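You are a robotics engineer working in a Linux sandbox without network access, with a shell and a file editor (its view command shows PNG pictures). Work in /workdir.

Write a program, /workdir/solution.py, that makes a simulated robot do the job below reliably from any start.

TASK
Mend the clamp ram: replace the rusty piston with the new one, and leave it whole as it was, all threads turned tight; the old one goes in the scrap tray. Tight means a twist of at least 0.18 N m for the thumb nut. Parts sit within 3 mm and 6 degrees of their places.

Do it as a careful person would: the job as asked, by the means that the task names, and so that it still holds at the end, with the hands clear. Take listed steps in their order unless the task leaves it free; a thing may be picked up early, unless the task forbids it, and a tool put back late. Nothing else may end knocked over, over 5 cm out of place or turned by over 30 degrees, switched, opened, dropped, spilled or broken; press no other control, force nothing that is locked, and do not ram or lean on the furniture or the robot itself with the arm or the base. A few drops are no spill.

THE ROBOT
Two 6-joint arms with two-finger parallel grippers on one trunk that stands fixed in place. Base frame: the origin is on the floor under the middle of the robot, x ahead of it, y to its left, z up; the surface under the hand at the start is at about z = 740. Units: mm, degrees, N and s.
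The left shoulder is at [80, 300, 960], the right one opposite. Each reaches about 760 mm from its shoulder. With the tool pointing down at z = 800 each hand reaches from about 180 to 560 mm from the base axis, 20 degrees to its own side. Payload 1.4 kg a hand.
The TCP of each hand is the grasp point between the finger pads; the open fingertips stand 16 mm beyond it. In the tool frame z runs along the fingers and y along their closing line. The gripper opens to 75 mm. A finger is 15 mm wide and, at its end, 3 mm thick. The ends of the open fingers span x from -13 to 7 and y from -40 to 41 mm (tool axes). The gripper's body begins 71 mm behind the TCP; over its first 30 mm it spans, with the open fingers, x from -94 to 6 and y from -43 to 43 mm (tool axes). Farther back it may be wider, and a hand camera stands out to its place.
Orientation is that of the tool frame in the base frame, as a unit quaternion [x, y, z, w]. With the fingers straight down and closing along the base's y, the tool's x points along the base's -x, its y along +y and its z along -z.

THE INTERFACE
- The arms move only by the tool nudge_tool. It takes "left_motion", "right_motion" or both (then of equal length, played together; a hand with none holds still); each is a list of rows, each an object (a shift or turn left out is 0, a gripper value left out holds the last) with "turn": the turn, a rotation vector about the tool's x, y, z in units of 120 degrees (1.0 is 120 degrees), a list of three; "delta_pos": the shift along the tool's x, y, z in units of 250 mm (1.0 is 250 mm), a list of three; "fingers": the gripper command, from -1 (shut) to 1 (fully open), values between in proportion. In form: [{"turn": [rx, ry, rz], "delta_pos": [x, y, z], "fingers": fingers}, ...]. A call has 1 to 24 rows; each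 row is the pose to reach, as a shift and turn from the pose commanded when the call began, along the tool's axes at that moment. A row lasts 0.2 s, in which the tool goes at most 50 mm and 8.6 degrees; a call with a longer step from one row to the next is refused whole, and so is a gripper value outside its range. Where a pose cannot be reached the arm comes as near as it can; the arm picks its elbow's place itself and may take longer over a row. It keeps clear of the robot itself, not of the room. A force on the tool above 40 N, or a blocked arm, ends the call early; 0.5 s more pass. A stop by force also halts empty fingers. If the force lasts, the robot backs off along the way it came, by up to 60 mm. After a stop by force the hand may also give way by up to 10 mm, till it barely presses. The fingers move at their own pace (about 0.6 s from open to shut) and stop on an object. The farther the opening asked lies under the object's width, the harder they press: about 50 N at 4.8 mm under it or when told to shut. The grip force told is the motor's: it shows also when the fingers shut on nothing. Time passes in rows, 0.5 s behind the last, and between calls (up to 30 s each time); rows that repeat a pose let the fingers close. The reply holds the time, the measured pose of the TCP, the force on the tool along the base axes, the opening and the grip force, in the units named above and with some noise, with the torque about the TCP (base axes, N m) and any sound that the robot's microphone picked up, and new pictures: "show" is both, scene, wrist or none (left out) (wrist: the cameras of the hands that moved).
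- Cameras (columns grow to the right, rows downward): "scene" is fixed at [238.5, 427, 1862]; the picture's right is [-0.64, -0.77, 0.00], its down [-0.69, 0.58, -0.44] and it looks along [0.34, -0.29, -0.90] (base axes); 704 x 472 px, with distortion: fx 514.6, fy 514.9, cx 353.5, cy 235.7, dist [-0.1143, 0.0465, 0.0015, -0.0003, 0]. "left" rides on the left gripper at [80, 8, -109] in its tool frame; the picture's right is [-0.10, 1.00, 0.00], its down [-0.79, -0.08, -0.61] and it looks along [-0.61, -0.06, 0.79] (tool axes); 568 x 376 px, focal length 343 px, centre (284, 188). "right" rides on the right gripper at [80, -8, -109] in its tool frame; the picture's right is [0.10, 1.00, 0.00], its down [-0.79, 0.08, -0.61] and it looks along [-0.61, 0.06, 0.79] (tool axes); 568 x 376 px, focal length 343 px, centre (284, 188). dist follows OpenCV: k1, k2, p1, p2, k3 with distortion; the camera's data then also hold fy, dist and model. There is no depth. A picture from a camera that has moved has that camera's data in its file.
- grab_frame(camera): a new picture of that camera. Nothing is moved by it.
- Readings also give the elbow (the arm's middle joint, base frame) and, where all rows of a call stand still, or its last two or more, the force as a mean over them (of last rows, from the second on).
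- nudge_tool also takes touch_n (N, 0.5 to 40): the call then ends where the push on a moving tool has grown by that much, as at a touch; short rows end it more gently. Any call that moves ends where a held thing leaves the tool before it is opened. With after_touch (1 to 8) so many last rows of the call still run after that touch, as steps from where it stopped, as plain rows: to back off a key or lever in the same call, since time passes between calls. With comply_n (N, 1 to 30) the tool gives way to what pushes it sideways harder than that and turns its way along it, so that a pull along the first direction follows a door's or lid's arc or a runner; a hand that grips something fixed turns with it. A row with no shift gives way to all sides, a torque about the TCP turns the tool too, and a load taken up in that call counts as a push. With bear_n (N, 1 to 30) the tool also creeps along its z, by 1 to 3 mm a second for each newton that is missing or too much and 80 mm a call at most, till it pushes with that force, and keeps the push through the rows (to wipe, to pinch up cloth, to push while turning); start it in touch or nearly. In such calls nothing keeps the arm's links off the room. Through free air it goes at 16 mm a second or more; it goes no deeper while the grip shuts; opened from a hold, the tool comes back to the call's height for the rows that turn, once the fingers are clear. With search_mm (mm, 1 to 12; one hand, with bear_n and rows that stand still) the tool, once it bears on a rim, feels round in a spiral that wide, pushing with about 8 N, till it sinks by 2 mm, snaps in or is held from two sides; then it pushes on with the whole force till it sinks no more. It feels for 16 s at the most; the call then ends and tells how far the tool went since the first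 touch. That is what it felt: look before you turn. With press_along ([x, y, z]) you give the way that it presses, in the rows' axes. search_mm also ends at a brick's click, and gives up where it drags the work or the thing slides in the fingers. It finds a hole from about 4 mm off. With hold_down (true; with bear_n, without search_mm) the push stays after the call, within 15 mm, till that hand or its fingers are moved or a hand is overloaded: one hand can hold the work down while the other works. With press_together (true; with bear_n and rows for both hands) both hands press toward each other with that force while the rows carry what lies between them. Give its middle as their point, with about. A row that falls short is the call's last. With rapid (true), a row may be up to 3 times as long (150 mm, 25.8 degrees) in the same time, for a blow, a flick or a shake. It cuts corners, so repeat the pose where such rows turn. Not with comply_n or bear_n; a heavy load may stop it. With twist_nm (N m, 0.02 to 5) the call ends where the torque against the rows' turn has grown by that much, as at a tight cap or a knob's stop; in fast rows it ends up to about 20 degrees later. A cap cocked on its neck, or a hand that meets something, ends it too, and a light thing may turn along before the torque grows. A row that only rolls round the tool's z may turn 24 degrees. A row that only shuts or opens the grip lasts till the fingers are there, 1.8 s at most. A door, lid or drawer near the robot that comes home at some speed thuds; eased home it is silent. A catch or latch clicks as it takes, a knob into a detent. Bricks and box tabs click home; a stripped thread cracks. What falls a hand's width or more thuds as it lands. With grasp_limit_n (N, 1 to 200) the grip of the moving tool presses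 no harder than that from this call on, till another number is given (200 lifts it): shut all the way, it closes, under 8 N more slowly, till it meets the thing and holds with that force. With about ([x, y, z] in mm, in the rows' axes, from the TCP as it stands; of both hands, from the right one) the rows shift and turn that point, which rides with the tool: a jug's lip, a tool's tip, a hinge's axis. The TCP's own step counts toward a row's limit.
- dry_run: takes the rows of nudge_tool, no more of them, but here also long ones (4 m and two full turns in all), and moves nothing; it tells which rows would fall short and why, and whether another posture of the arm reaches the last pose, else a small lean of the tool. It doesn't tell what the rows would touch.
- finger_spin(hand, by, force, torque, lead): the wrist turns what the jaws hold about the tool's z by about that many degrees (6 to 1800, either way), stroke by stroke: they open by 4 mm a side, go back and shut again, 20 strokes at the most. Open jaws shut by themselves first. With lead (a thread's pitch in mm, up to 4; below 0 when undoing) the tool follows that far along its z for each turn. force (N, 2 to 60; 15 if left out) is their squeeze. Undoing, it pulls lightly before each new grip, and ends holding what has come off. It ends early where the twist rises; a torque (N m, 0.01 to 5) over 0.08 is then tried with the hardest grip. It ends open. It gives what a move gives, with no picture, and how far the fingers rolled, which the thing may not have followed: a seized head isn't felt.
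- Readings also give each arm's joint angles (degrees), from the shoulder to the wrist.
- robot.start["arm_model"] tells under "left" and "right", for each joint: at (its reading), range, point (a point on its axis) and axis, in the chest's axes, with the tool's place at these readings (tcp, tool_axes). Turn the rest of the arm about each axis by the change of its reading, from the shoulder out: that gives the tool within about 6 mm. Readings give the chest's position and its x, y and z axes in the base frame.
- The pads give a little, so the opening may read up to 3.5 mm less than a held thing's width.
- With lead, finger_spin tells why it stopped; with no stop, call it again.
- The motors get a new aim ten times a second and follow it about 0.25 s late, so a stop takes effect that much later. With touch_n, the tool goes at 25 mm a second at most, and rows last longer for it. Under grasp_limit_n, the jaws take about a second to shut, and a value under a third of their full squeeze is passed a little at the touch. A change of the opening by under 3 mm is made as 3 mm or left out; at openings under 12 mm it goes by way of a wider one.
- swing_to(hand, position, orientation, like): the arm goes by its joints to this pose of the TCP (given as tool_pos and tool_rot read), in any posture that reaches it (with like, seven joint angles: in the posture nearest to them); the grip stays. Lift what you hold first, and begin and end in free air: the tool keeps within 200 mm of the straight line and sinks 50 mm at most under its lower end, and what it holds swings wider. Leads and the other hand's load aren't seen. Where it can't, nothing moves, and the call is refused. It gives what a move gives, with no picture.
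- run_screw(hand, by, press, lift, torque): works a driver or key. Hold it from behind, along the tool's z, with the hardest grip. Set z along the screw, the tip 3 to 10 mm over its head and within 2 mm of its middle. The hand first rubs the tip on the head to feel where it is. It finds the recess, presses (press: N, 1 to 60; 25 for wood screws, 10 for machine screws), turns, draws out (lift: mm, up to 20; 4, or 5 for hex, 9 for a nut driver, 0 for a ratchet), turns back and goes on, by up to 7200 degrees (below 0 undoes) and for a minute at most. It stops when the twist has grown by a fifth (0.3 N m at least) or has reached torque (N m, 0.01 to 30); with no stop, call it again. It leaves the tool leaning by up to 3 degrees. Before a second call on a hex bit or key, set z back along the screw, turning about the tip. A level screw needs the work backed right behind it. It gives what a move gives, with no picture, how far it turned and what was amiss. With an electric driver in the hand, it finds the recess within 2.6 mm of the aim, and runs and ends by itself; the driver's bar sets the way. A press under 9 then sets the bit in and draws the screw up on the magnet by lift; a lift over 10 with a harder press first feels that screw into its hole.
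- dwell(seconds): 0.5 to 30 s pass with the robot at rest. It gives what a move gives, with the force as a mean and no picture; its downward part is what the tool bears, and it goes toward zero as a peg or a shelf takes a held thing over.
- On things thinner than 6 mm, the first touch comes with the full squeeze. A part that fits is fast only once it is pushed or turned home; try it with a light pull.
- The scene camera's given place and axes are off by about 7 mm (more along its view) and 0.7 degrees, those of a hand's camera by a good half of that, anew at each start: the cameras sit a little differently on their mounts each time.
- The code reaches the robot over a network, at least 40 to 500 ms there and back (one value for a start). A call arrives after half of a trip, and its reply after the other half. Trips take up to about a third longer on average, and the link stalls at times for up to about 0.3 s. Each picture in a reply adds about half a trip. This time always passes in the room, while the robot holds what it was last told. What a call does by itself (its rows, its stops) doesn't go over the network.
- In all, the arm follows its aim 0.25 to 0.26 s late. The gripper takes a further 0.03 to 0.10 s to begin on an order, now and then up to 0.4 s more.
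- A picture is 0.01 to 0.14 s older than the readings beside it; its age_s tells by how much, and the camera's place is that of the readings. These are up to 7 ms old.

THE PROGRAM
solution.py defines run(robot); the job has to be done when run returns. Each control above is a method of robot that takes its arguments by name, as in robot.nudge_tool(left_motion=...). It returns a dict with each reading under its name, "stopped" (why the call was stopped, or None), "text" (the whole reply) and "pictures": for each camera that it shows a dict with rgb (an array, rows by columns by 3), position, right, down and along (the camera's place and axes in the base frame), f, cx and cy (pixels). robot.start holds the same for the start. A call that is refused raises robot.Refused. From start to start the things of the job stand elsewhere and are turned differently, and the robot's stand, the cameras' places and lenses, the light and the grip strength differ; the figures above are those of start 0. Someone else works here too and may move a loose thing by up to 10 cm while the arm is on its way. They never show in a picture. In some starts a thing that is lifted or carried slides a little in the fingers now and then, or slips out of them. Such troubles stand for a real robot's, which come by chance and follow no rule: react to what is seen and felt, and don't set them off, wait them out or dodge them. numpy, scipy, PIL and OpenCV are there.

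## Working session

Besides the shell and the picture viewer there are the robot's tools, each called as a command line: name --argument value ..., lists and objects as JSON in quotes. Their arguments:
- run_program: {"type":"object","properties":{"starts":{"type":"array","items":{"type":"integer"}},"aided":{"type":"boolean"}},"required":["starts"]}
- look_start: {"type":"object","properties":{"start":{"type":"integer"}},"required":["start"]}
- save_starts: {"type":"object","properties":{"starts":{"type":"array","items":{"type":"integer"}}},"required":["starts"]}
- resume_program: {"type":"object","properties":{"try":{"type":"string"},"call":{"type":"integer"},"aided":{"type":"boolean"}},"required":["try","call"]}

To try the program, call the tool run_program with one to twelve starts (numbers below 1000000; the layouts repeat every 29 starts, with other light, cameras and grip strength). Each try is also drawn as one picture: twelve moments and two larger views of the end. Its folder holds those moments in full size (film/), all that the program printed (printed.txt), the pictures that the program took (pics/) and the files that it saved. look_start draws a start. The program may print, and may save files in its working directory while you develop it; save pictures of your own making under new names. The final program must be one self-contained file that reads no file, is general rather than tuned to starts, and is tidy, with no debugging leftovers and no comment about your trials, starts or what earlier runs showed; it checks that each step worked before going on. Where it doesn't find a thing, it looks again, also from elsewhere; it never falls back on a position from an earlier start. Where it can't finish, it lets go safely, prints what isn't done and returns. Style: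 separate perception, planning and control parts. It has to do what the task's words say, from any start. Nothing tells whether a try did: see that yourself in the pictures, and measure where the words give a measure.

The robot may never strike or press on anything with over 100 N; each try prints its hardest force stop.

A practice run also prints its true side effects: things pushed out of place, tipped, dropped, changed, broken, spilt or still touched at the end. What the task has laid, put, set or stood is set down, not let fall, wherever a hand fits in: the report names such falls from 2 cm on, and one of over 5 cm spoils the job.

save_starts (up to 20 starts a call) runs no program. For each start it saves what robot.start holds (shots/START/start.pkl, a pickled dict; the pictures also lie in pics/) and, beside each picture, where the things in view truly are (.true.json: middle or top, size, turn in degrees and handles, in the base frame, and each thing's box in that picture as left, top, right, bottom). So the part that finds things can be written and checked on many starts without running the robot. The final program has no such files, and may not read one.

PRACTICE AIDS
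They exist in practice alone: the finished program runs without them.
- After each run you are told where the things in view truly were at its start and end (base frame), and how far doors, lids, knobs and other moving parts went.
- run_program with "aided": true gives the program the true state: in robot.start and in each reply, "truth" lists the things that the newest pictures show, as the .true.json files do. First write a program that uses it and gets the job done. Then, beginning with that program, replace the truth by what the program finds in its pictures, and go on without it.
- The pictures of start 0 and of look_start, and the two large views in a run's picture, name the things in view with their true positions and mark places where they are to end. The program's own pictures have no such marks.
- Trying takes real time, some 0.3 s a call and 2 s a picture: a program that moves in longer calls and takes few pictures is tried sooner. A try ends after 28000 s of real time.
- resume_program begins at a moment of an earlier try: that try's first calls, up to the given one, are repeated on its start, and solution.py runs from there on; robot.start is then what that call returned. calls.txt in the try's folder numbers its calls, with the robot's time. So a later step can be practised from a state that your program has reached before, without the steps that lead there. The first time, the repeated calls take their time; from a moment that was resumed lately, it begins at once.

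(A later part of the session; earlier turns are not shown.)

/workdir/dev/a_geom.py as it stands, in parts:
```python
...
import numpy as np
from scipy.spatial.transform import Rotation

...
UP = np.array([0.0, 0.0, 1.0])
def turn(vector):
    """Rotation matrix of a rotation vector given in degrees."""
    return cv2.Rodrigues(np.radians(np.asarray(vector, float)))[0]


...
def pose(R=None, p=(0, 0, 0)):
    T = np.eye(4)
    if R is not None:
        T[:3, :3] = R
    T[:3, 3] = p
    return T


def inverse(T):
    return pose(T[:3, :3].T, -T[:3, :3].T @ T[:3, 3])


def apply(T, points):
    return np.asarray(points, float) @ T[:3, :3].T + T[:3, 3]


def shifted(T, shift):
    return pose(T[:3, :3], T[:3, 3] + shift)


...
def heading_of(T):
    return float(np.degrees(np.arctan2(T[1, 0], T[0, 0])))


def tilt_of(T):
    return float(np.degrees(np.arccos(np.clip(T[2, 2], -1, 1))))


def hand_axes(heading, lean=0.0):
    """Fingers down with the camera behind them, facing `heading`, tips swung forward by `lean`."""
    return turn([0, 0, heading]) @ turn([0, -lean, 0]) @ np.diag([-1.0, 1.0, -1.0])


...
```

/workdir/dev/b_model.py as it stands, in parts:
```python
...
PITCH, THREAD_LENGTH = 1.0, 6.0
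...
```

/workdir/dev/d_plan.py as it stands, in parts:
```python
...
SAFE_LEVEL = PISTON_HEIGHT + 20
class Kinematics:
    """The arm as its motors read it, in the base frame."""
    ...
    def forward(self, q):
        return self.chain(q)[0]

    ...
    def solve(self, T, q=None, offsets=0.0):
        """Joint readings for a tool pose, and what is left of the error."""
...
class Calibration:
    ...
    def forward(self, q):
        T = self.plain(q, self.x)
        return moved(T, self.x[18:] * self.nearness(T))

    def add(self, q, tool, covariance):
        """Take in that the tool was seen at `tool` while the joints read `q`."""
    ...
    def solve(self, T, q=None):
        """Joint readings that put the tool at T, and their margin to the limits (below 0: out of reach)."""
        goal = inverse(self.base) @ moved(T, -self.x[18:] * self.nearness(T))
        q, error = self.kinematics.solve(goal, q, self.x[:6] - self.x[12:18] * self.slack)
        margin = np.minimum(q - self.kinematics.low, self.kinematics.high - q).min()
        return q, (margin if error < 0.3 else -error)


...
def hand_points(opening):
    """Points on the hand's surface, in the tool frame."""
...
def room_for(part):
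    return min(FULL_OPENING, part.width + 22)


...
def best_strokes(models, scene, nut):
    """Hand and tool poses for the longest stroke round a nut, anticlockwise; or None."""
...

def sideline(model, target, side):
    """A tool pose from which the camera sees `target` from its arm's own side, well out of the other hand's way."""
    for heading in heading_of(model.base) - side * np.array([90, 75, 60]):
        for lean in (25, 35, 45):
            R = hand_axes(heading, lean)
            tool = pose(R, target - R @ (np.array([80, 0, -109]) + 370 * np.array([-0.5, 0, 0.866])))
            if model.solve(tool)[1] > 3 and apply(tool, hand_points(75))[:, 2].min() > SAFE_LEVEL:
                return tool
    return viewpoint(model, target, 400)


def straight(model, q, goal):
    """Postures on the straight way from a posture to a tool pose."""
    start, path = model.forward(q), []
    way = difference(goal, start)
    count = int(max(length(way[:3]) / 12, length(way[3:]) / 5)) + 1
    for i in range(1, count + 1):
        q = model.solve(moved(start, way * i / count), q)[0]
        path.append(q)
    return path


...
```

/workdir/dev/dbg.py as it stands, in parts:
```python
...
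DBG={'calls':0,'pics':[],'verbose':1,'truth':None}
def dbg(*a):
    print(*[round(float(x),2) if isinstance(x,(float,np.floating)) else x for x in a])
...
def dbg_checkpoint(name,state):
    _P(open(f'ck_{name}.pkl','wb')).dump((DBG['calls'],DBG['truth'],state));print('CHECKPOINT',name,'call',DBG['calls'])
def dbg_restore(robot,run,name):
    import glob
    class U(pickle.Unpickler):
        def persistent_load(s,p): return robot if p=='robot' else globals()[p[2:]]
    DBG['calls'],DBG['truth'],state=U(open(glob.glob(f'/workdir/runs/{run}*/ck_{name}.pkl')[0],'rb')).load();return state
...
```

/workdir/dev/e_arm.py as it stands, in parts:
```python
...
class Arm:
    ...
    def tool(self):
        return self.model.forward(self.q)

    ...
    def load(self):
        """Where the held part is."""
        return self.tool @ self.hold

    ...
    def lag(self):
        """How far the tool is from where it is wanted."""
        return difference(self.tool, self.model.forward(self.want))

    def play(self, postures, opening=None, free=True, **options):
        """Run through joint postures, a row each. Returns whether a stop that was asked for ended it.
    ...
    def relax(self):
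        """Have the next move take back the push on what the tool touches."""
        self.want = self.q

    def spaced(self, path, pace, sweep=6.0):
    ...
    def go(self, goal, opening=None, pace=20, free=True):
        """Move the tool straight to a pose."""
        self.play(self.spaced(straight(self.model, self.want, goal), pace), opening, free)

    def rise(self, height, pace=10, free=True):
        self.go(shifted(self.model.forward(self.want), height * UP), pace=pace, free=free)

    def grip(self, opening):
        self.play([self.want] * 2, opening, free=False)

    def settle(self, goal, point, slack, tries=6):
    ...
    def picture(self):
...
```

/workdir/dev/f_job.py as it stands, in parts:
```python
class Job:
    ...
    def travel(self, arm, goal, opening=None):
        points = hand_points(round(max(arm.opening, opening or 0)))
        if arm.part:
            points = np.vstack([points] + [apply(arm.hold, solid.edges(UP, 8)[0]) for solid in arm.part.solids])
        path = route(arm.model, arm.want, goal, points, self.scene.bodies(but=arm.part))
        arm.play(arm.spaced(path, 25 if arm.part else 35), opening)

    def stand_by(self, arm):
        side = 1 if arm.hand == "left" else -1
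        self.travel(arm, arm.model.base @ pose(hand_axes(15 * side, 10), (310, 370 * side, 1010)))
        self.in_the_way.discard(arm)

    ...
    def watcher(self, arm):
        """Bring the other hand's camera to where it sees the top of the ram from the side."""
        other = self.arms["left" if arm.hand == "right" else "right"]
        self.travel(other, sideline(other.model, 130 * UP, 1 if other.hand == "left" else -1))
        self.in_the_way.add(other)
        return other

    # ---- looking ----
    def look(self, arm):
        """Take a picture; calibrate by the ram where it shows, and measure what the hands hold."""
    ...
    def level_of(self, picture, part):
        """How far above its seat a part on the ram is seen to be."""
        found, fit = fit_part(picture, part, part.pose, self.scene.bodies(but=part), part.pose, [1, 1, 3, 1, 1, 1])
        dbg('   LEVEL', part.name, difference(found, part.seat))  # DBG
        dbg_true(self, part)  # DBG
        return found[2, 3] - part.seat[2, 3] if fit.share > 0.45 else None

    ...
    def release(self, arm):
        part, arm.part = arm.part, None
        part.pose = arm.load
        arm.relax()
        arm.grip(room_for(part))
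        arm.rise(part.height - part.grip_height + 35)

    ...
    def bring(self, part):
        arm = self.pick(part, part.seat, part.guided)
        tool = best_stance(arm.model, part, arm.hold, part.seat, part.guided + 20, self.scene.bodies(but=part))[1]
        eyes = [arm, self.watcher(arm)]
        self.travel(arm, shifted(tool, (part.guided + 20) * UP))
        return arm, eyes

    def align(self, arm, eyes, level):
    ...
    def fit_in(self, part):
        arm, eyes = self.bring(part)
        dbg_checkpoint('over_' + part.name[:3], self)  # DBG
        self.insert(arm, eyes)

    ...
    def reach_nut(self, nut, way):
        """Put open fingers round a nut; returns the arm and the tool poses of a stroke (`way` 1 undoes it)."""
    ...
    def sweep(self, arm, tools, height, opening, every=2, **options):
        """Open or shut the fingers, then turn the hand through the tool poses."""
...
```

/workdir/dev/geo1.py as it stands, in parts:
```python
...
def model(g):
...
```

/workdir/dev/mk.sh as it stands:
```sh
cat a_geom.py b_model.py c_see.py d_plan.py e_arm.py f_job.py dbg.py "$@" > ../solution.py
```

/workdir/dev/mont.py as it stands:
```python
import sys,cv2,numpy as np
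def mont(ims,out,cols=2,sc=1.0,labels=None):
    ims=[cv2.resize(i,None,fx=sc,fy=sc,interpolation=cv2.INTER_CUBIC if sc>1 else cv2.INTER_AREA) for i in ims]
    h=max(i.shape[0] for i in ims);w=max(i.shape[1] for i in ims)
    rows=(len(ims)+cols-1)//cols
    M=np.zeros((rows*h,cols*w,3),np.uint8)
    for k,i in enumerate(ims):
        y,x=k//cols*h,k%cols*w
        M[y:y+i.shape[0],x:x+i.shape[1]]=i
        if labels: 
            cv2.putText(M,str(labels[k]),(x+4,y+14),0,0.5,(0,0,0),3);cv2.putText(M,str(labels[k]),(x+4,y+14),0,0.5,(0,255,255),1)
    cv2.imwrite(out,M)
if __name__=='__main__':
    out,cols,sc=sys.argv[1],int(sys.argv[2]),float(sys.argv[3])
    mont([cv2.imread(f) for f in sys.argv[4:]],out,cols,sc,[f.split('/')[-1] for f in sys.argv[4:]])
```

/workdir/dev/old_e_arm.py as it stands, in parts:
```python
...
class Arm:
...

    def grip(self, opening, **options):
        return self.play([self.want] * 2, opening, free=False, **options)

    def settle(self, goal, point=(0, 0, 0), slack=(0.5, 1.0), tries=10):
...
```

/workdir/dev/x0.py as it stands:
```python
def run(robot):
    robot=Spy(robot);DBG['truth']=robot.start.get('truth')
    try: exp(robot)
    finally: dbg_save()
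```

resume_program --try "016_start12" --call 299 --aided true

```text
start 12: the program ran to its end; ended at 686 s after 98 calls; force stops 0; side effects: ram nut1 is still touched; picture: runs/019_start12/film.png
truly, at the start (base frame, mm): new piston middle [537.0, 231.0, 816.0], turned 134.0 degrees; ram head middle [385.0, 110.0, 852.0], turned -90.0 degrees; rubber pad middle [385.0, 110.0, 908.0], turned -90.0 degrees; thumb nut middle [385.0, 155.0, 871.0], turned -90.0 degrees; thumb nut middle [385.0, 65.0, 871.0], turned -90.0 degrees; ram scrap top [435.0, -190.0, 756.0], turned -90.0 degrees; scrap tray middle [435.0, -190.0, 767.0], turned -90.0 degrees; ram barrel middle [385.0, 110.0, 815.0], turned -90.0 degrees; ram kit board middle [455.0, 110.0, 752.0], turned -90.0 degrees; ram leaflet middle [746.0, 418.0, 873.0], turned -93.0 degrees
truly, at the end (base frame, mm): new piston middle [384.0, 110.0, 846.0], turned 105.0 degrees; ram head middle [385.0, 110.0, 855.0], turned -90.0 degrees; thumb nut middle [385.0, 155.0, 870.0], turned -146.0 degrees; rusty piston middle [432.0, -188.0, 820.0], turned -120.0 degrees; ram scrap top [435.0, -190.0, 756.0], turned -90.0 degrees; ram barrel middle [385.0, 110.0, 815.0], turned -90.0 degrees; ram kit board middle [455.0, 110.0, 752.0], turned -90.0 degrees; scrap tray middle [435.0, -190.0, 767.0], turned -90.0 degrees; ram leaflet middle [746.0, 418.0, 873.0], turned -93.0 degrees
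t thumb nut [  0.  45. 119.] -105.0 0 mine [  0.   45.  119.7] 0.0 0.0
(array([385., 155., 871.]), -105.0, 0)
[308] 616.8 l nudge 2  0 p [  0.1  41.  131.9] F [-4.3  2.3 -0.2] Tz -0.06 w 23.7 56.8  
over 8 0.03 0.09 -0.12 -113.0
over 16 0.29 0.1 -0.11 -121.0
over 24 0.3 0.04 -0.35 -129.0
over 32 -0.2 0.07 0.26 -137.0
over 40 0.41 0.05 -0.39 -145.0
over 48 -0.21 0.11 0.3 -153.0
over 56 0.57 0.13 -0.37 -161.0
over 64 0.05 0.11 0.03 -169.0
over 72 0.3 0.09 -0.21 -177.0
over 80 0.15 0.11 -0.02 175.0
over 88 0.22 0.09 -0.15 167.0
over 96 0.26 0.09 -0.15 159.0
over 104 0.12 0.13 -0.12 151.0
over 112 0.19 0.12 -0.14 143.0
over 120 0.66 0.1 -0.66 136.0
over 128 0.26 0.04 -0.28 127.0
over 136 0.23 0.08 -0.27 119.0
over 144 0.2 0.05 -0.23 111.0
over 152 0.25 0.07 -0.33 103.0
over 160 0.59 0.04 -0.67 96.0
over 168 0.58 0.08 -0.71 88.0
over 176 0.25 0.07 -0.39 79.0
over 184 -0.04 0.09 -0.06 71.0
over 192 0.12 0.06 -0.31 63.0
over 200 -0.16 0.05 0.01 55.0
over 208 0.35 0.07 -0.49 47.0
[336]   fit ram 0.61 99 [0.1  0.4  0.29 0.14 0.17 0.19]
   sight left [ 0.02  1.09 -0.05  0.65 -0.44  0.25]
[336]   fit left thumb nut 0.84 54 [0.21 0.72 0.48 0.73 0.7  1.  ]
   LEVEL left thumb nut [ 0.16  0.4  -0.34  0.13 -0.01  0.  ]
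      true left thumb nut [  0.  45. 119.] 47.0 0 mine [  0.   45.  119.7] 0.0 0.0
(array([385., 155., 871.]), 47.0, 0)
over 8 0.07 0.12 -0.11 39.0
over 16 -0.02 0.12 0.03 31.0
over 24 0.35 0.04 -0.4 23.0
over 32 0.8 0.08 -0.86 16.0
over 40 0.3 0.01 -0.37 7.0
over 48 0.38 0.1 -0.42 -1.0
over 56 0.34 0.13 -0.44 -9.0
over 64 0.75 0.09 -0.72 -16.0
over 72 0.48 0.09 -0.39 -25.0
over 80 0.5 0.07 -0.43 -33.0
over 88 0.5 0.1 -0.4 -41.0
over 96 0.75 0.15 -0.67 -49.0
over 104 0.86 0.1 -0.94 -56.0
over 112 0.61 0.13 -0.47 -65.0
over 120 1.18 0.15 -1.11 -72.0
over 128 1.32 0.24 -1.25 -80.0
over 131 1.44 0.23 -1.33 -83.0
over 134 1.29 0.22 -1.3 -86.0
over 137 1.26 0.2 -1.25 -89.0
over 140 1.39 0.23 -1.37 -92.0
over 143 1.48 0.21 -1.41 -95.0
over 146 1.26 0.26 -1.15 -98.0
over 149 1.39 0.2 -1.38 -101.0
over 152 1.11 0.22 -1.15 -104.0
over 155 1.11 0.21 -1.06 -107.0
over 158 1.13 0.17 -1.16 -110.0
over 161 1.2 0.19 -1.31 -113.0
over 164 1.33 0.24 -1.22 -116.0
over 167 1.18 0.19 -1.12 -119.0
over 170 1.25 0.29 -1.2 -122.0
over 173 1.19 0.26 -1.18 -125.0
over 176 1.37 0.29 -1.39 -128.0
over 179 1.3 0.26 -1.28 -131.0
over 182 1.56 0.23 -1.48 -134.0
over 185 1.35 0.26 -1.38 -137.0
over 188 1.17 0.3 -1.25 -140.0
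over 191 1.16 0.24 -1.26 -143.0
over 194 1.1 0.24 -1.21 -146.0
```

```bash
cd /workdir/runs; cat 019_start12/printed.txt | grep -E "LEVEL|^\(arr|over|sound" | sed -E 's/ +/ /g; s/array//g' | cut -c1-200 | paste - - - | head -40
```

```text
 LEVEL left thumb nut [ 0.08 0.28 -0.23 0.04 0.11 0. ]	(([385., 155., 871.]), -105.0, 0)	over 8 0.03 0.09 -0.12 -113.0
over 16 0.29 0.1 -0.11 -121.0	over 24 0.3 0.04 -0.35 -129.0	over 32 -0.2 0.07 0.26 -137.0
over 40 0.41 0.05 -0.39 -145.0	over 48 -0.21 0.11 0.3 -153.0	over 56 0.57 0.13 -0.37 -161.0
over 64 0.05 0.11 0.03 -169.0	over 72 0.3 0.09 -0.21 -177.0	over 80 0.15 0.11 -0.02 175.0
over 88 0.22 0.09 -0.15 167.0	over 96 0.26 0.09 -0.15 159.0	over 104 0.12 0.13 -0.12 151.0
over 112 0.19 0.12 -0.14 143.0	over 120 0.66 0.1 -0.66 136.0	over 128 0.26 0.04 -0.28 127.0
over 136 0.23 0.08 -0.27 119.0	over 144 0.2 0.05 -0.23 111.0	over 152 0.25 0.07 -0.33 103.0
over 160 0.59 0.04 -0.67 96.0	over 168 0.58 0.08 -0.71 88.0	over 176 0.25 0.07 -0.39 79.0
over 184 -0.04 0.09 -0.06 71.0	over 192 0.12 0.06 -0.31 63.0	over 200 -0.16 0.05 0.01 55.0
over 208 0.35 0.07 -0.49 47.0	 LEVEL left thumb nut [ 0.16 0.4 -0.34 0.13 -0.01 0. ]	(([385., 155., 871.]), 47.0, 0)
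over 8 0.07 0.12 -0.11 39.0	over 16 -0.02 0.12 0.03 31.0	over 24 0.35 0.04 -0.4 23.0
over 32 0.8 0.08 -0.86 16.0	over 40 0.3 0.01 -0.37 7.0	over 48 0.38 0.1 -0.42 -1.0
over 56 0.34 0.13 -0.44 -9.0	over 64 0.75 0.09 -0.72 -16.0	over 72 0.48 0.09 -0.39 -25.0
over 80 0.5 0.07 -0.43 -33.0	over 88 0.5 0.1 -0.4 -41.0	over 96 0.75 0.15 -0.67 -49.0
over 104 0.86 0.1 -0.94 -56.0	over 112 0.61 0.13 -0.47 -65.0	over 120 1.18 0.15 -1.11 -72.0
over 128 1.32 0.24 -1.25 -80.0	over 131 1.44 0.23 -1.33 -83.0	over 134 1.29 0.22 -1.3 -86.0
over 137 1.26 0.2 -1.25 -89.0	over 140 1.39 0.23 -1.37 -92.0	over 143 1.48 0.21 -1.41 -95.0
over 146 1.26 0.26 -1.15 -98.0	over 149 1.39 0.2 -1.38 -101.0	over 152 1.11 0.22 -1.15 -104.0
over 155 1.11 0.21 -1.06 -107.0	over 158 1.13 0.17 -1.16 -110.0	over 161 1.2 0.19 -1.31 -113.0
over 164 1.33 0.24 -1.22 -116.0	over 167 1.18 0.19 -1.12 -119.0	over 170 1.25 0.29 -1.2 -122.0
over 173 1.19 0.26 -1.18 -125.0	over 176 1.37 0.29 -1.39 -128.0	over 179 1.3 0.26 -1.28 -131.0
over 182 1.56 0.23 -1.48 -134.0	over 185 1.35 0.26 -1.38 -137.0	over 188 1.17 0.3 -1.25 -140.0
over 191 1.16 0.24 -1.26 -143.0	over 194 1.1 0.24 -1.21 -146.0	
```

```bash
cd /workdir/runs/019_start12; ls film; python3 -c "
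import cv2,glob,pickle
im=cv2.imread('film.png');print(im.shape)
P=pickle.load(open('pics.pkl','rb'))
for p in P[::3]+P[-1:]: print(p['n'],[(t['name'][:9],t['centre'][2],t['tilt']) for t in p['truth'] if t['name'] in('ram head','thumb nut','new piston','ram barrel')])
"
```

```text
00_591s.png
01_591s.png
02_623s.png
03_623s.png
04_623s.png
05_623s.png
06_656s.png
07_656s.png
08_656s.png
09_656s.png
10_686s.png
11_686s.png
(1000, 1280, 3)
307 [('new pisto', 846.0, 0), ('ram head', 853.0, 0), ('thumb nut', 871.0, 0), ('ram barre', 815.0, 0)]
357 [('new pisto', 846.0, 0), ('ram head', 854.0, 4), ('thumb nut', 870.0, 0), ('ram barre', 815.0, 0)]
363 [('new pisto', 846.0, 0), ('ram head', 854.0, 4), ('thumb nut', 870.0, 0), ('ram barre', 815.0, 0)]
369 [('new pisto', 846.0, 0), ('ram head', 854.0, 5), ('thumb nut', 870.0, 0), ('ram barre', 815.0, 0)]
375 [('new pisto', 846.0, 0), ('ram head', 854.0, 5), ('thumb nut', 870.0, 0), ('ram barre', 815.0, 0)]
381 [('new pisto', 846.0, 0), ('ram head', 854.0, 5), ('thumb nut', 870.0, 0), ('ram barre', 815.0, 0)]
387 [('new pisto', 846.0, 0), ('ram head', 854.0, 5), ('thumb nut', 870.0, 0), ('ram barre', 815.0, 0)]
393 [('new pisto', 846.0, 1), ('ram head', 855.0, 5), ('thumb nut', 870.0, 0), ('ram barre', 815.0, 0)]
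397 [('new pisto', 846.0, 1), ('ram head', 855.0, 5), ('thumb nut', 870.0, 0), ('ram barre', 815.0, 0)]
```

View /workdir/runs/019_start12/film.png

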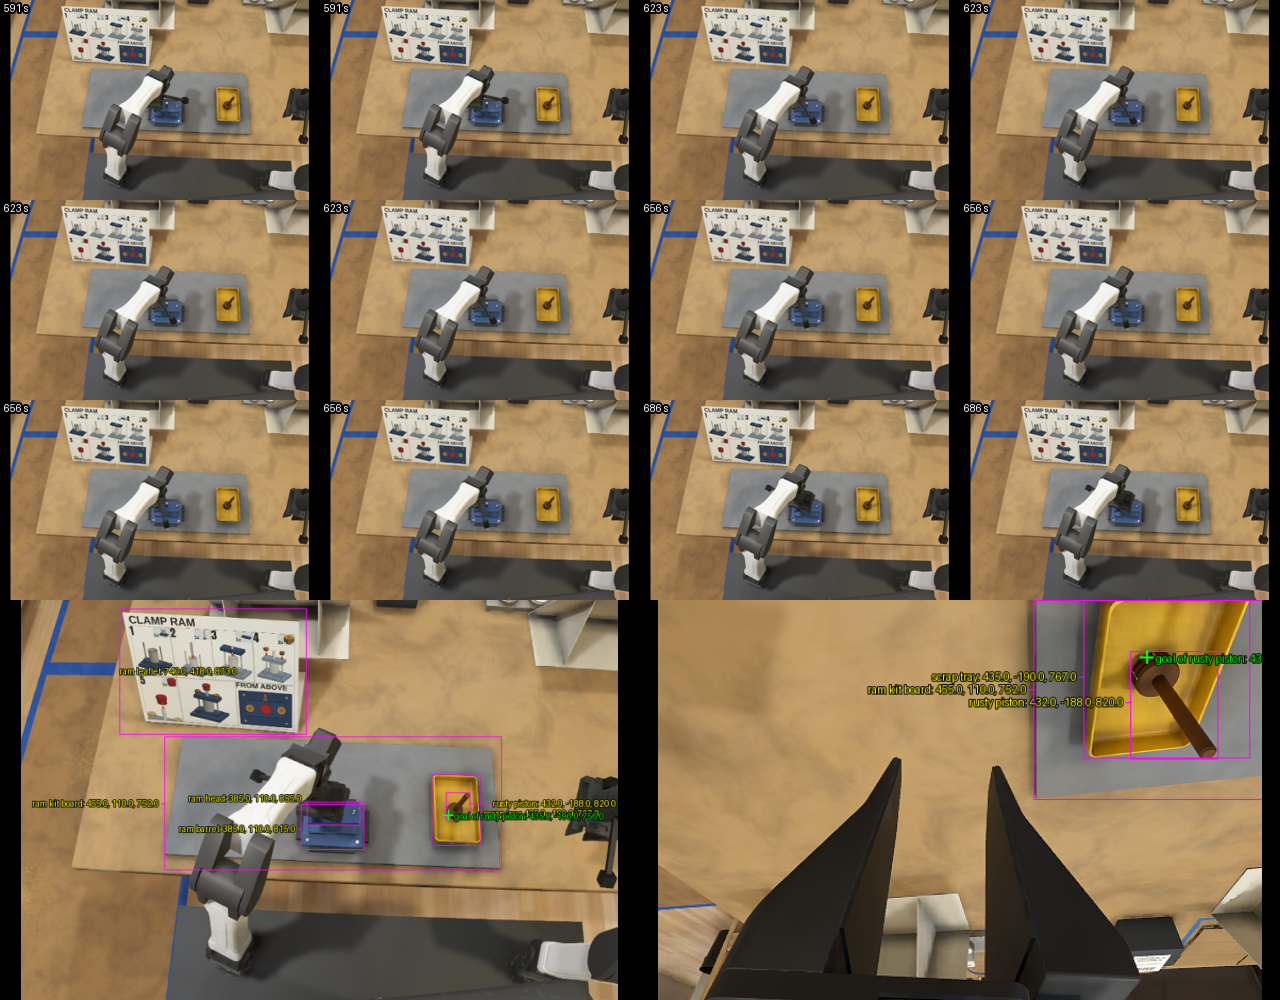

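```bash
cd /workdir/dev; python3 - <<'EOF'
s=open('f_job.py').read()
s=s.replace('''        arm.relax()
        arm.grip(room_for(part))
''','''        arm.relax()
        arm.grip(room_for(part))
''')
open('f_job.py','w').write(s)
s=open('e_arm.py').read()
s=s.replace('''        """Have the next move take back the push on what the tool touches."""
        self.want = self.q
''','''        """Take back the push on what the tool touches."""
        self.want = self.q
        self.play([self.want], free=False)
''')
s=s.replace('''    def grip(self, opening):
        self.play([self.want] * 2, opening, free=False)
''','''    def grip(self, opening, **options):
        self.play([self.want] * 2, opening, free=False, **options)
''')
open('e_arm.py','w').write(s)
EOF
cat > x4.py <<'EOF'
def st(): return [(t['name'][:9],t['centre'][2],t['yaw'],t['tilt']) for t in DBG['truth'] if t['name'] in('ram head','thumb nut')]
def strokes(J,arm,nut,tools,upto):
    while nut.thread<upto-0.05:
        T=tools[:max(3,int((upto-nut.thread)*36)+1)];rise=(len(T)-1)/36
        h=max(THREAD_LENGTH-nut.thread-rise/2,0)-1
        J.sweep(arm,T,h,0);nut.thread+=rise
        nut.pose=shifted(nut.seat,max(THREAD_LENGTH-nut.thread,0)*UP)
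        J.sweep(arm,T[::-1],h,nut.width+11)
def wrench(J,arm,nut,limit,upto=205,**g):
    c=pose(p=nut.pose[:3,3]);T=arm.tool;a=0;high=0
    arm.grip(0,**g);DBG['verbose']=0;dbg('grip',arm.squeeze,arm.opening)
    while a<upto and arm.torque[2]<limit:
        a+=2 if high else 4
        arm.go(c@pose(turn([0,0,-a]))@inverse(c)@T,free=False)
        high=high or arm.torque[2]>0.17
        dbg('over',a,arm.lag[5],arm.torque[2])
    arm.picture();dbg(st());DBG['verbose']=1
    return a
def exp(robot):
    J=dbg_restore(robot,'016_start12','snug');S=J.scene;nut=S.nuts[0];arm=J.arms['left']
    tools=best_strokes({arm.hand: arm.model}, S, nut)[1][::-1]
    J.sweep(arm,tools[2::-1],0.5,nut.width+11)
    strokes(J,arm,nut,tools,5.55);arm.rise(30)
    nut=S.nuts[1];J.fit_in(nut)
    arm,tools=J.reach_nut(nut,-1)
    strokes(J,arm,nut,tools,4.3);lv=J.level_of(J.look(arm),nut)
    strokes(J,arm,nut,tools,5.5);lv=J.level_of(J.look(arm),nut);dbg(st())
    dbg_checkpoint('both',J)
    for i in range(3):
        a=wrench(J,arm,nut,0.42);done=arm.torque[2]>0.4
        arm.relax();J.sweep(arm,tools[int(a/10)::-1],0,nut.width+11)
        if done: break
    arm.rise(30);nut=S.nuts[0];arm,tools=J.reach_nut(nut,-1)
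    for i in range(3):
        a=wrench(J,arm,nut,0.42);done=arm.torque[2]>0.4
        arm.relax();J.sweep(arm,tools[int(a/10)::-1],0,nut.width+11)
        if done: break
    dbg_checkpoint('tight',J)
    for lim in (10,18):
        a=wrench(J,arm,nut,2,16,grasp_limit_n=lim);arm.relax();J.sweep(arm,tools[int(a/10)::-1],0,nut.width+11)
    a=wrench(J,arm,nut,3,100,grasp_limit_n=200);arm.relax();J.sweep(arm,tools[int(a/10)::-1],0,nut.width+11)
    arm.rise(30)
    J.fit_in(S.pad)
    for A in J.arms.values(): J.stand_by(A)
EOF
sh mk.sh x0.py x4.py
```

```text
(no output)
```

resume_program --try "016_start12" --call 299 --aided true

```text
start 12: the program crashed; ended at 638 s after 22 calls; force stops 0; side effects: ram nut2 is still touched; picture: runs/020_start12/film.png
truly, at the start (base frame, mm): new piston middle [537.0, 231.0, 816.0], turned 134.0 degrees; ram head middle [385.0, 110.0, 852.0], turned -90.0 degrees; rubber pad middle [385.0, 110.0, 908.0], turned -90.0 degrees; thumb nut middle [385.0, 155.0, 871.0], turned -90.0 degrees; thumb nut middle [385.0, 65.0, 871.0], turned -90.0 degrees; ram scrap top [435.0, -190.0, 756.0], turned -90.0 degrees; scrap tray middle [435.0, -190.0, 767.0], turned -90.0 degrees; ram barrel middle [385.0, 110.0, 815.0], turned -90.0 degrees; ram kit board middle [455.0, 110.0, 752.0], turned -90.0 degrees; ram leaflet middle [746.0, 418.0, 873.0], turned -93.0 degrees
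truly, at the end (base frame, mm): new piston middle [384.0, 110.0, 846.0], turned 104.0 degrees; ram head middle [385.0, 110.0, 852.0], turned -89.0 degrees; rubber pad middle [376.0, 260.0, 764.0], turned -60.0 degrees; thumb nut middle [385.0, 155.0, 872.0], turned 116.0 degrees; thumb nut middle [387.0, 79.0, 952.0], turned -106.0 degrees; rusty piston middle [432.0, -188.0, 820.0], turned -120.0 degrees; ram scrap top [435.0, -190.0, 756.0], turned -90.0 degrees; ram barrel middle [385.0, 110.0, 815.0], turned -90.0 degrees; ram kit board middle [455.0, 110.0, 752.0], turned -90.0 degrees; scrap tray middle [435.0, -190.0, 767.0], turned -90.0 degrees
    true right thumb nut [-47. 210.   8.] -49.0 0 mine [-46.9 209.    8. ] -90.0 0.0
      settle [-5.07  2.15  0.25 -0.04  0.41 -0.07]
[314] 623.6 l nudge 1   p [-49.8 207.4  20.4] F [-1.9 -1.4  1.3] Tz 0.04 w 46.9 0.1  
      settle [ 1.05  1.58  0.73  0.04 -0.92  0.68]
[315] 624.4 l nudge 1   p [-50.  209.5  21.2] F [ 4.6  0.5 -2.5] Tz -0.04 w 46.9 0.0  
      settle [ 1.28 -0.51 -0.07  0.05 -0.99 -0.04]
[316] 625.2 l nudge 1   p [-47.9 209.4  21.5] F [ 1.4  0.1 -2.4] Tz -0.04 w 46.9 0.0  
      settle [-0.89 -0.48 -0.34  0.02 -0.47 -0.2 ]
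[317] 626.5 l nudge 2  0 p [-47.5 209.4  21.9] F [ 0.7 -0.3  0.2] Tz 0.0 w 23.7 56.9  
[318] 628.3 l nudge 6   p [-45.7 209.4  39.7] F [ 1.8  0.1 -2.9] Tz -0.02 w 23.7 56.7  
   lift lag [ 1.59 -0.2   0.41 -0.08 -0.4   0.07]
[319]   fit ram 0.7 83 [1.73 1.24 1.69 0.54 0.41 0.45]
   sight left [ 2.95 -2.72 -2.69  0.22 -0.14  0.27]
[319]   fit right thumb nut 0.68 41 [0.45 0.16 0.67 0.68 0.87 1.02]
   hold change [-0.98 -0.04 -0.02  0.02  0.05  0.  ]
      true right thumb nut [-47. 211.  27.] -49.0 0 mine [-45.2 209.9  25.5] -89.79 0.39
[320] 633.2 r nudge 20   p [  -0.1 -185.6  277.4] F [-2.5 -2.3 -2.6] Tz -0.06 w 33.4 0.0  
[321] 637.7 l nudge 22   p [  3.1 -31.4 213. ] F [-7.   5.4 -3.9] Tz -0.0 w 23.7 57.0  {'left hand out of reach, approached as far as the arm can': 'row 19 (row 19: the arm would meet the other arm; short by 6.0 mm and 1.0 degrees)'}
Traceback (most recent call last):
  File "solution.py", line 1342, in run
    try: exp(robot)
         ~~~^^^^^^^
  File "solution.py", line 1367, in exp
    nut=S.nuts[1];J.fit_in(nut)
                  ~~~~~~~~^^^^^
  File "solution.py", line 1218, in fit_in
    arm, eyes = self.bring(part)
                ~~~~~~~~~~^^^^^^
  File "solution.py", line 1194, in bring
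    self.travel(arm, shifted(tool, (part.guided + 20) * UP))
    ~~~~~~~~~~~^^^^^^^^^^^^^^^^^^^^^^^^^^^^^^^^^^^^^^^^^^^^^
  File "solution.py", line 997, in travel
    arm.play(arm.spaced(path, 25 if arm.part else 35), opening)
    ~~~~~~~~^^^^^^^^^^^^^^^^^^^^^^^^^^^^^^^^^^^^^^^^^^^^^^^^^^^
  File "solution.py", line 911, in play
    raise Setback(f"the {self.hand} arm was stopped: {stop}")
<run_path>.Setback: the left arm was stopped: left hand out of reach, approached as far as the arm can
```

```bash
cd /workdir/runs; cat 020_start12/printed.txt | grep -E "LEVEL|^\[\(|over |sound|grip|CHECK|lower|wiggle" | sed -E 's/ +/ /g; s/array//g' | cut -c1-170 | awk '/^over/{printf "%s:%s/%s  ",$2,$3,$4;next}{print "\n" $0}' | grep -v '^$'
```

```text
(no output)
```

```bash
cd /workdir/dev; cat > t6.py <<'EOF'
exec(open('a_geom.py').read()+open('b_model.py').read()+open('c_see.py').read()+open('d_plan.py').read())
import pickle
from scipy.spatial.distance import cdist
np.set_printoptions(suppress=True,precision=0,linewidth=200)
st=pickle.load(open('../shots/12/start.pkl','rb'))
L=pickle.load(open('../runs/020_start12/log.pkl','rb'))
P={}
for l in L[-2:]:
    T=Kinematics(st,l[1]).forward(l[4]);P[l[1]]=apply(T,hand_points(30));print(l[1],l[4],T[:3,3],heading_of(T[:,1:])-90,180-tilt_of(T))
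D=cdist(P['left'],P['right']);i,j=np.unravel_index(D.argmin(),D.shape);print(D.min(),hand_points(30)[i],hand_points(30)[j])
K=Kinematics(st,'left');print(K.points,K.tool[:3,3])
EOF
python3 t6.py; grep -E "PICK" ../runs/020_start12/printed.txt
```

```text
right [ 30.  20.  70.  76.  66. -55.] [ 379.  -74. 1030.] 88.38180831476276 27.534649436336878
left [ 37.  37.  58.  83.  89. -21.] [386.  72. 965.] -58.57056784055346 2.1239702017709874
17.182143277871685 [ -80.  -35. -161.] [-94. -18. -71.]
[[  60.  300.  919.]
 [  80.  300.  960.]
 [ 198.  299. 1196.]
 [ 441.  298. 1126.]
 [ 481.  298. 1052.]
 [ 442.  298. 1017.]] [398. 297. 886.]
PICK right thumb nut left 0.0 0.0
```

```bash
cd /workdir/dev; python3 - <<'EOF'
s=open('d_plan.py').read()
a=s.index('def sideline');b=s.index('def straight')
s=s[:a]+'''def sideline(model, target, side, other):
    """A tool pose from which the camera sees `target` from its arm's side, clear of the `other` hand's points."""
    for distance, swing, lean in itertools.product((370, 410, 450, 500), (90, 75, 60), (25, 35, 45)):
        R = hand_axes(heading_of(model.base) - side * swing, lean)
        tool = pose(R, target - R @ (np.array([80, 0, -109]) + distance * np.array([-0.5, 0, 0.866])))
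        points = apply(tool, hand_points(75))
        if points[:, 2].min() > SAFE_LEVEL and cdist(points, other).min() > 55 and model.solve(tool)[1] > 3:
            return tool
    return None


'''+s[b:]
open('d_plan.py','w').write(s)
s=open('a_geom.py').read()
s=s.replace("from scipy.spatial.transform","from scipy.spatial.distance import cdist\nfrom scipy.spatial.transform")
open('a_geom.py','w').write(s)
s=open('f_job.py').read()
s=s.replace('''        self.travel(other, sideline(other.model, 130 * UP, 1 if other.hand == "left" else -1))
        self.in_the_way.add(other)
        return other
''','''        points = np.vstack([apply(arm.tool, hand_points(75)) + height * UP for height in (-80, -40, 0)])
        tool = sideline(other.model, 130 * UP, 1 if other.hand == "left" else -1, points)
        if tool is None:
            return []
        self.in_the_way.add(other)
        self.travel(other, tool)
        return [other]
''')
s=s.replace('''        eyes = [arm, self.watcher(arm)]
        self.travel(arm, shifted(tool, (part.guided + 20) * UP))
        return arm, eyes
''','''        self.travel(arm, shifted(tool, (part.guided + 20) * UP))
        return arm, [arm] + (self.watcher(arm) if part.guided > 30 else [])
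''').replace("eyes[1]","eyes[-1]")
open('f_job.py','w').write(s)
EOF
sh mk.sh x0.py x4.py
```

```text
(no output)
```

resume_program --try "016_start12" --call 299 --aided true

```text
start 12: the program crashed; ended at 962 s after 327 calls; force stops 0; side effects: ram pad is still touched; picture: runs/021_start12/film.png
truly, at the start (base frame, mm): new piston middle [537.0, 231.0, 816.0], turned 134.0 degrees; ram head middle [385.0, 110.0, 852.0], turned -90.0 degrees; rubber pad middle [385.0, 110.0, 908.0], turned -90.0 degrees; thumb nut middle [385.0, 155.0, 871.0], turned -90.0 degrees; thumb nut middle [385.0, 65.0, 871.0], turned -90.0 degrees; ram scrap top [435.0, -190.0, 756.0], turned -90.0 degrees; scrap tray middle [435.0, -190.0, 767.0], turned -90.0 degrees; ram barrel middle [385.0, 110.0, 815.0], turned -90.0 degrees; ram kit board middle [455.0, 110.0, 752.0], turned -90.0 degrees; ram leaflet middle [746.0, 418.0, 873.0], turned -93.0 degrees
truly, at the end (base frame, mm): new piston middle [385.0, 110.0, 846.0], turned 104.0 degrees; ram head middle [385.0, 111.0, 852.0], turned -91.0 degrees; rubber pad middle [376.0, 260.0, 765.0], turned -60.0 degrees; thumb nut middle [386.0, 155.0, 871.0], turned -84.0 degrees; thumb nut middle [385.0, 65.0, 871.0], turned 160.0 degrees; rusty piston middle [432.0, -188.0, 820.0], turned -120.0 degrees; ram scrap top [435.0, -190.0, 756.0], turned -90.0 degrees; ram barrel middle [385.0, 110.0, 815.0], turned -91.0 degrees; ram kit board middle [455.0, 110.0, 752.0], turned -90.0 degrees; scrap tray middle [435.0, -190.0, 767.0], turned -90.0 degrees; ram leaflet middle [746.0, 418.0, 873.0], turned -93.0 degrees
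4 0.48
over 90 3.61 0.62
over 92 3.66 0.67
over 94 4.11 0.8
over 96 4.12 0.77
over 98 4.43 0.73
over 100 4.06 0.7
[('ram head', 852.0, -91.0, 0), ('thumb nut', 871.0, -84.0, 0), ('thumb nut', 871.0, 160.0, 0)]
[617] 947.0 l nudge 1   p [  0.6  45.  132.8] F [ 0.5  0.  -0.1] Tz 0.04 w 23.9 57.1  
[618] 949.0 l nudge 7 {'rapid': True} 36.4 p [  1.3  40.2 132. ] F [-6.9  4.  -2.4] Tz -0.04 w 35.9 0.1  
[619] 950.6 l nudge 5   p [ -0.1  40.3 158.9] F [ 0.  -0.4 -0.7] Tz 0.03 w 35.9 0.0  
PICK rubber pad left 0.16 0.0
[620] 955.4 l nudge 19   p [-62.5 155.2 138.8] F [-0.3 -0.7  0.9] Tz 0.0 w 35.9 0.1  
[621]   fit ram 0.67 442 [0.34 0.21 0.25 0.06 0.08 0.09]
   sight left [-3.08 -1.49  0.92 -0.07 -0.15  0.87]
[621]   fit rubber pad 0.8 72 [0.7  0.23 1.38 0.54 0.49 1.  ]
      true rubber pad [ -9. 150.  12.] -60.0 0 mine [-11.9 149.7  13.2] -89.84 0.0
[622] 958.5 l nudge 8  55.4 p [-13.4 149.3  58. ] F [-0.1 -0.4  1.9] Tz 0.02 w 55.9 0.0  
[623]   fit ram 0.64 197 [0.26 0.18 0.25 0.14 0.11 0.13]
   sight left [-1.48 -0.45 -0.36 -0.07 -0.17  0.37]
[623]   fit rubber pad 0.82 87 [0.28 0.15 0.54 0.43 0.36 1.  ]
      true rubber pad [ -9. 150.  12.] -60.0 0 mine [-11.9 149.8  13.4] -89.84 0.0
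      settle [ 0.56  0.71 -0.    0.28  0.01 -0.35]
[624] 960.7 l nudge 6   p [-13.5 149.6  27.3] F [ 0.5 -0.3  0.9] Tz 0.03 w 55.9 0.1  
[625]   fit ram 0.53 112 [0.35 0.33 0.88 0.42 0.21 0.22]
   sight left [-0.81 -1.22 -1.22  0.29 -0.74  0.77]
[625]   fit rubber pad 0.87 97 [0.27 0.12 0.41 0.35 0.33 1.  ]
      true rubber pad [ -9. 150.  12.] -60.0 0 mine [-12.2 148.8  12.6] -89.84 0.0
      settle [-0.67 -0.62 -1.45  0.18  0.22 -0.31]
[626] 962.4 l nudge 2  0 p [-13.8 149.5  26.9] F [-2.4  1.   2.1] Tz 0.03 w 26.9 56.8  
Traceback (most recent call last):
  File "solution.py", line 1346, in run
    try: exp(robot)
         ~~~^^^^^^^
  File "solution.py", line 1390, in exp
    J.fit_in(S.pad)
    ~~~~~~~~^^^^^^^
  File "solution.py", line 1222, in fit_in
    arm, eyes = self.bring(part)
                ~~~~~~~~~~^^^^^^
  File "solution.py", line 1196, in bring
    arm = self.pick(part, part.seat, part.guided)
  File "solution.py", line 1149, in pick
    raise Setback(f"the fingers missed the {part.name}")
<run_path>.Setback: the fingers missed the rubber pad
```

```bash
cd /workdir/runs; cat 021_start12/printed.txt | grep -E "LEVEL|^\[\(|over |sound|grip|CHECK|lower|wiggle" | sed -E 's/ +/ /g; s/array//g' | cut -c1-170 | awk '/^over/{printf "%s:%s/%s  ",$2,$3,$4;next}{print "\n" $0}' | grep -v '^$'
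```

```text
CHECKPOINT over_rig call 319
 lower [ 0.59 -0.98 -6.38 0.73 -0.78 -150.72] lag [ 0.23 -0.73 3.78 -0.33 -0.57 -0.25]
 lower [ 0.44 -0.89 -1.51 0.56 -0.8 -150.71] lag [ 0.26 -0.71 8.47 -0.46 -0.55 -0.15]
 LEVEL right thumb nut [ 0.11 -0.35 5.09 0.07 0.09 0. ]
 LEVEL right thumb nut [ 0.09 -0.06 1.73 -0.19 -0.1 -0. ]
 LEVEL right thumb nut [-0.01 -0.15 0.59 -0.2 0.16 -0. ]
[('ram head', 852.0, -90.0, 0), ('thumb nut', 872.0, 67.0, 0)]
CHECKPOINT both call 365
grip 56.7 24.2
4:0.23/0.07  8:0.22/0.06  12:0.26/0.06  16:0.27/0.06  20:0.42/0.08  24:0.42/0.07  28:0.01/0.05  32:0.21/0.02  36:0.28/0.07  40:0.38/0.03  44:0.71/0.1  48:0.43/0.08  52:0.47/0.07  56:0.63/0.03  60:0.3/0.02  64:0.35/0.08  68:0.27/0.12  72:0.15/0.1  76:0.32/0.1  80:0.16/0.09  84:0.18/0.07  88:0.38/0.06  92:0.58/0.09  96:0.51/0.05  100:0.42/0.09  104:0.19/0.08  108:0.17/0.1  112:0.38/0.1  116:0.29/0.04  120:0.18/0.12  124:0.57/0.08  128:0.21/0.01  132:0.26/0.04  136:0.55/0.09  140:0.39/0.09  144:0.42/0.07  148:0.16/0.08  152:-0.05/0.12  156:0.09/0.07  160:0.09/0.08  164:-0.04/0.02  168:0.01/0.03  172:-0.21/0.07  176:0.21/0.05  180:0.32/0.03  184:-0.15/0.04  188:0.23/0.09  192:-0.05/0.08  196:0.01/0.1  200:0.08/0.06  204:-0.07/0.09  208:0.23/0.09  
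[('ram head', 853.0, -90.0, 0), ('thumb nut', 872.0, 115.0, 0), ('thumb nut', 871.0, -141.0, 0)]
grip 57.2 24.2
4:0.51/0.07  8:0.5/0.09  12:0.08/0.09  16:0.41/0.06  20:0.53/0.16  24:0.53/0.17  28:0.71/0.14  32:0.78/0.2  34:1.13/0.15  36:1.04/0.24  38:1.01/0.3  40:1.04/0.24  42:1.59/0.28  44:1.74/0.26  46:1.82/0.42  48:2.0/0.37  50:2.22/0.38  52:2.39/0.4  54:1.29/0.18  56:1.54/0.25  58:1.53/0.27  60:1.63/0.36  62:1.32/0.23  64:1.02/0.25  66:1.14/0.17  68:1.31/0.17  70:1.78/0.41  72:1.69/0.35  74:1.97/0.4  76:1.88/0.37  78:2.52/0.38  80:2.8/0.51  
[('ram head', 853.0, -90.0, 0), ('thumb nut', 872.0, 116.0, 0), ('thumb nut', 871.0, 160.0, 0)]
grip 57.5 23.9
4:0.44/0.16  8:0.74/0.22  10:0.56/0.13  12:1.1/0.08  14:0.86/0.12  16:0.59/0.14  18:0.81/0.1  20:0.88/0.12  22:0.65/0.11  24:0.58/0.16  26:0.94/0.11  28:0.78/0.12  30:0.66/0.23  32:0.83/0.14  34:0.75/0.21  36:0.95/0.15  38:0.59/0.14  40:0.76/0.12  42:1.28/0.16  44:1.02/0.17  46:1.19/0.2  48:0.94/0.11  50:1.02/0.16  52:0.96/0.18  54:0.95/0.16  56:0.87/0.17  58:1.08/0.2  60:1.09/0.14  62:0.8/0.17  64:0.93/0.22  66:1.16/0.19  68:0.92/0.22  70:1.1/0.24  72:1.38/0.19  74:1.11/0.24  76:1.35/0.21  78:1.08/0.22  80:1.1/0.23  82:1.48/0.23  84:1.2/0.26  86:1.45/0.35  88:1.18/0.28  90:1.29/0.21  92:1.23/0.27  94:1.47/0.26  96:1.43/0.23  98:1.44/0.25  100:1.52/0.26  102:1.33/0.26  104:1.31/0.29  106:1.43/0.3  108:1.47/0.27  110:1.38/0.3  112:1.46/0.28  114:1.36/0.29  116:1.59/0.29  118:1.3/0.28  120:1.82/0.29  122:1.74/0.32  124:1.9/0.34  126:1.86/0.41  128:1.75/0.31  130:1.88/0.33  132:1.66/0.32  134:1.74/0.38  136:1.78/0.33  138:1.76/0.36  140:1.84/0.35  142:1.85/0.36  144:1.7/0.37  146:1.89/0.37  148:2.07/0.34  150:1.98/0.35  152:1.71/0.39  154:2.02/0.37  156:2.26/0.38  158:2.35/0.43  
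[('ram head', 852.0, -91.0, 0), ('thumb nut', 872.0, -29.0, 0)]
CHECKPOINT tight call 545
grip 11.8 24.6
4:0.43/0.15  8:0.94/0.23  10:1.39/0.2  12:1.24/0.19  14:1.27/0.18  16:1.23/0.17  
[('ram head', 852.0, -91.0, 0), ('thumb nut', 872.0, -30.0, 0), ('thumb nut', 871.0, 160.0, 0)]
grip 13.9 24.4
4:0.14/0.09  8:1.03/0.2  10:1.22/0.25  12:1.04/0.24  14:1.1/0.24  16:1.05/0.2  
[('ram head', 852.0, -91.0, 0), ('thumb nut', 872.0, -30.0, 0), ('thumb nut', 871.0, 160.0, 0)]
grip 56.9 23.9
4:1.33/0.27  6:1.85/0.3  8:2.21/0.36  10:2.34/0.43  12:2.26/0.41  14:2.28/0.38  16:2.26/0.44  18:2.26/0.54  20:2.52/0.39  22:2.65/0.45  24:2.51/0.45  26:2.24/0.49  28:2.73/0.45  30:2.9/0.49  32:2.68/0.56  34:2.69/0.59  36:2.85/0.49  38:2.85/0.46  40:3.0/0.49  42:3.05/0.55  44:2.87/0.55  46:3.51/0.56  48:3.42/0.61  50:3.34/0.7  52:3.51/0.58  54:3.58/0.6  56:3.69/0.61  58:3.65/0.59  60:4.02/0.66  62:3.93/0.72  64:3.62/0.61  66:3.17/0.48  68:3.22/0.55  70:3.03/0.5  72:2.68/0.46  74:2.25/0.48  76:2.16/0.43  78:1.66/0.34  80:1.36/0.3  82:1.35/0.21  84:1.47/0.31  86:2.06/0.34  88:2.54/0.48  90:3.61/0.62  92:3.66/0.67  94:4.11/0.8  96:4.12/0.77  98:4.43/0.73  100:4.06/0.7  
[('ram head', 852.0, -91.0, 0), ('thumb nut', 871.0, -84.0, 0), ('thumb nut', 871.0, 160.0, 0)]
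```

```bash
cd /workdir/dev; python3 ov.py 021_start12 1.6 2 100,40,470,376 623 625; grep -h -E "nudge.* 0 p" ../runs/014_start*/printed.txt | grep -v rapid | grep -E "w (2[5-9]|3[0-9])" | cut -c1-120; grep -A12 "PICK rubber" ../runs/014_start12/printed.txt | tail -3 | cut -c1-140;  awk '/PICK rubber/{f=1} /CHECKPOINT pad/{exit} f&&/nudge/' ../runs/014_start12/printed.txt | tail -9 | cut -c1-110; python3 -c "
import cv2,numpy as np
a=cv2.imread('/tmp/a.png');b=cv2.imread('../runs/021_start12/film.png')[600:,:a.shape[1]]
cv2.imwrite('/tmp/a.png',np.vstack([a[:,:b.shape[1]],b]))"
```

```text
[21] 34.1 l nudge 2  0 p [ -4.    1.8 168.7] F [ 3.4 -1.3  1.8] Tz -0.02 w 32.5 50.0  
[19] 31.5 l nudge 2  0 p [ -2.    0.8 168.5] F [ 2.  -1.9  1. ] Tz -0.03 w 32.4 57.0  
[16] 31.0 l nudge 2  0 p [ -2.9   0.8 167.3] F [-0.2  0.5  0.5] Tz -0.01 w 32.5 54.5  
[24] 36.4 l nudge 2  0 p [ -2.8   1.8 168.9] F [-2.6  1.4 -0.6] Tz 0.02 w 32.5 50.3  
[21]   fit ram 0.75 296 [0.18 0.2  0.27 0.12 0.07 0.09]
   sight left [-0.23  0.44 -0.47 -0.22 -0.11 -0.1 ]
[21]   fit rubber pad 0.67 46 [0.41 0.11 0.68 0.43 0.42 1.02]
[16] 28.4 l nudge 6   p [ -0.6   0.4 170.5] F [-0.3  0.4  1.1] Tz -0.02 w 55.0 0.1  
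[18] 29.8 l nudge 1   p [ -1.7   0.8 168.6] F [ 3.6 -1.9  0.4] Tz -0.03 w 55.0 0.1  
[19] 31.5 l nudge 2  0 p [ -2.    0.8 168.5] F [ 2.  -1.9  1. ] Tz -0.03 w 32.4 57.0  
[20] 33.8 l nudge 8   p [ -3.1   0.9 200.2] F [ 0.2  0.1 -1.5] Tz -0.0 w 32.4 56.6  
[22] 37.7 l nudge 13   p [-11.4 151.   64.5] F [-2.4  0.1  2.6] Tz 0.04 w 32.4 56.9  
[24] 39.9 l nudge 6   p [-13.1 149.3  33.4] F [-0.7  0.2  0.9] Tz -0.04 w 32.4 57.1  
[25] 41.8 l nudge 9 {'touch_n': 4}  p [-12.  149.1  24.8] F [-0.   0.2  0.2] Tz 0.0 w 32.4 57.2 stopped in row
[26] 43.0 l nudge 2  55.4 p [-11.9 149.1  24.8] F [-0.1  0.9  0.4] Tz -0.02 w 55.4 0.1  
[27] 45.0 l nudge 7   p [-14.1 149.1  65.6] F [ 2.5  0.3 -2.9] Tz 0.05 w 55.4 0.0  
```

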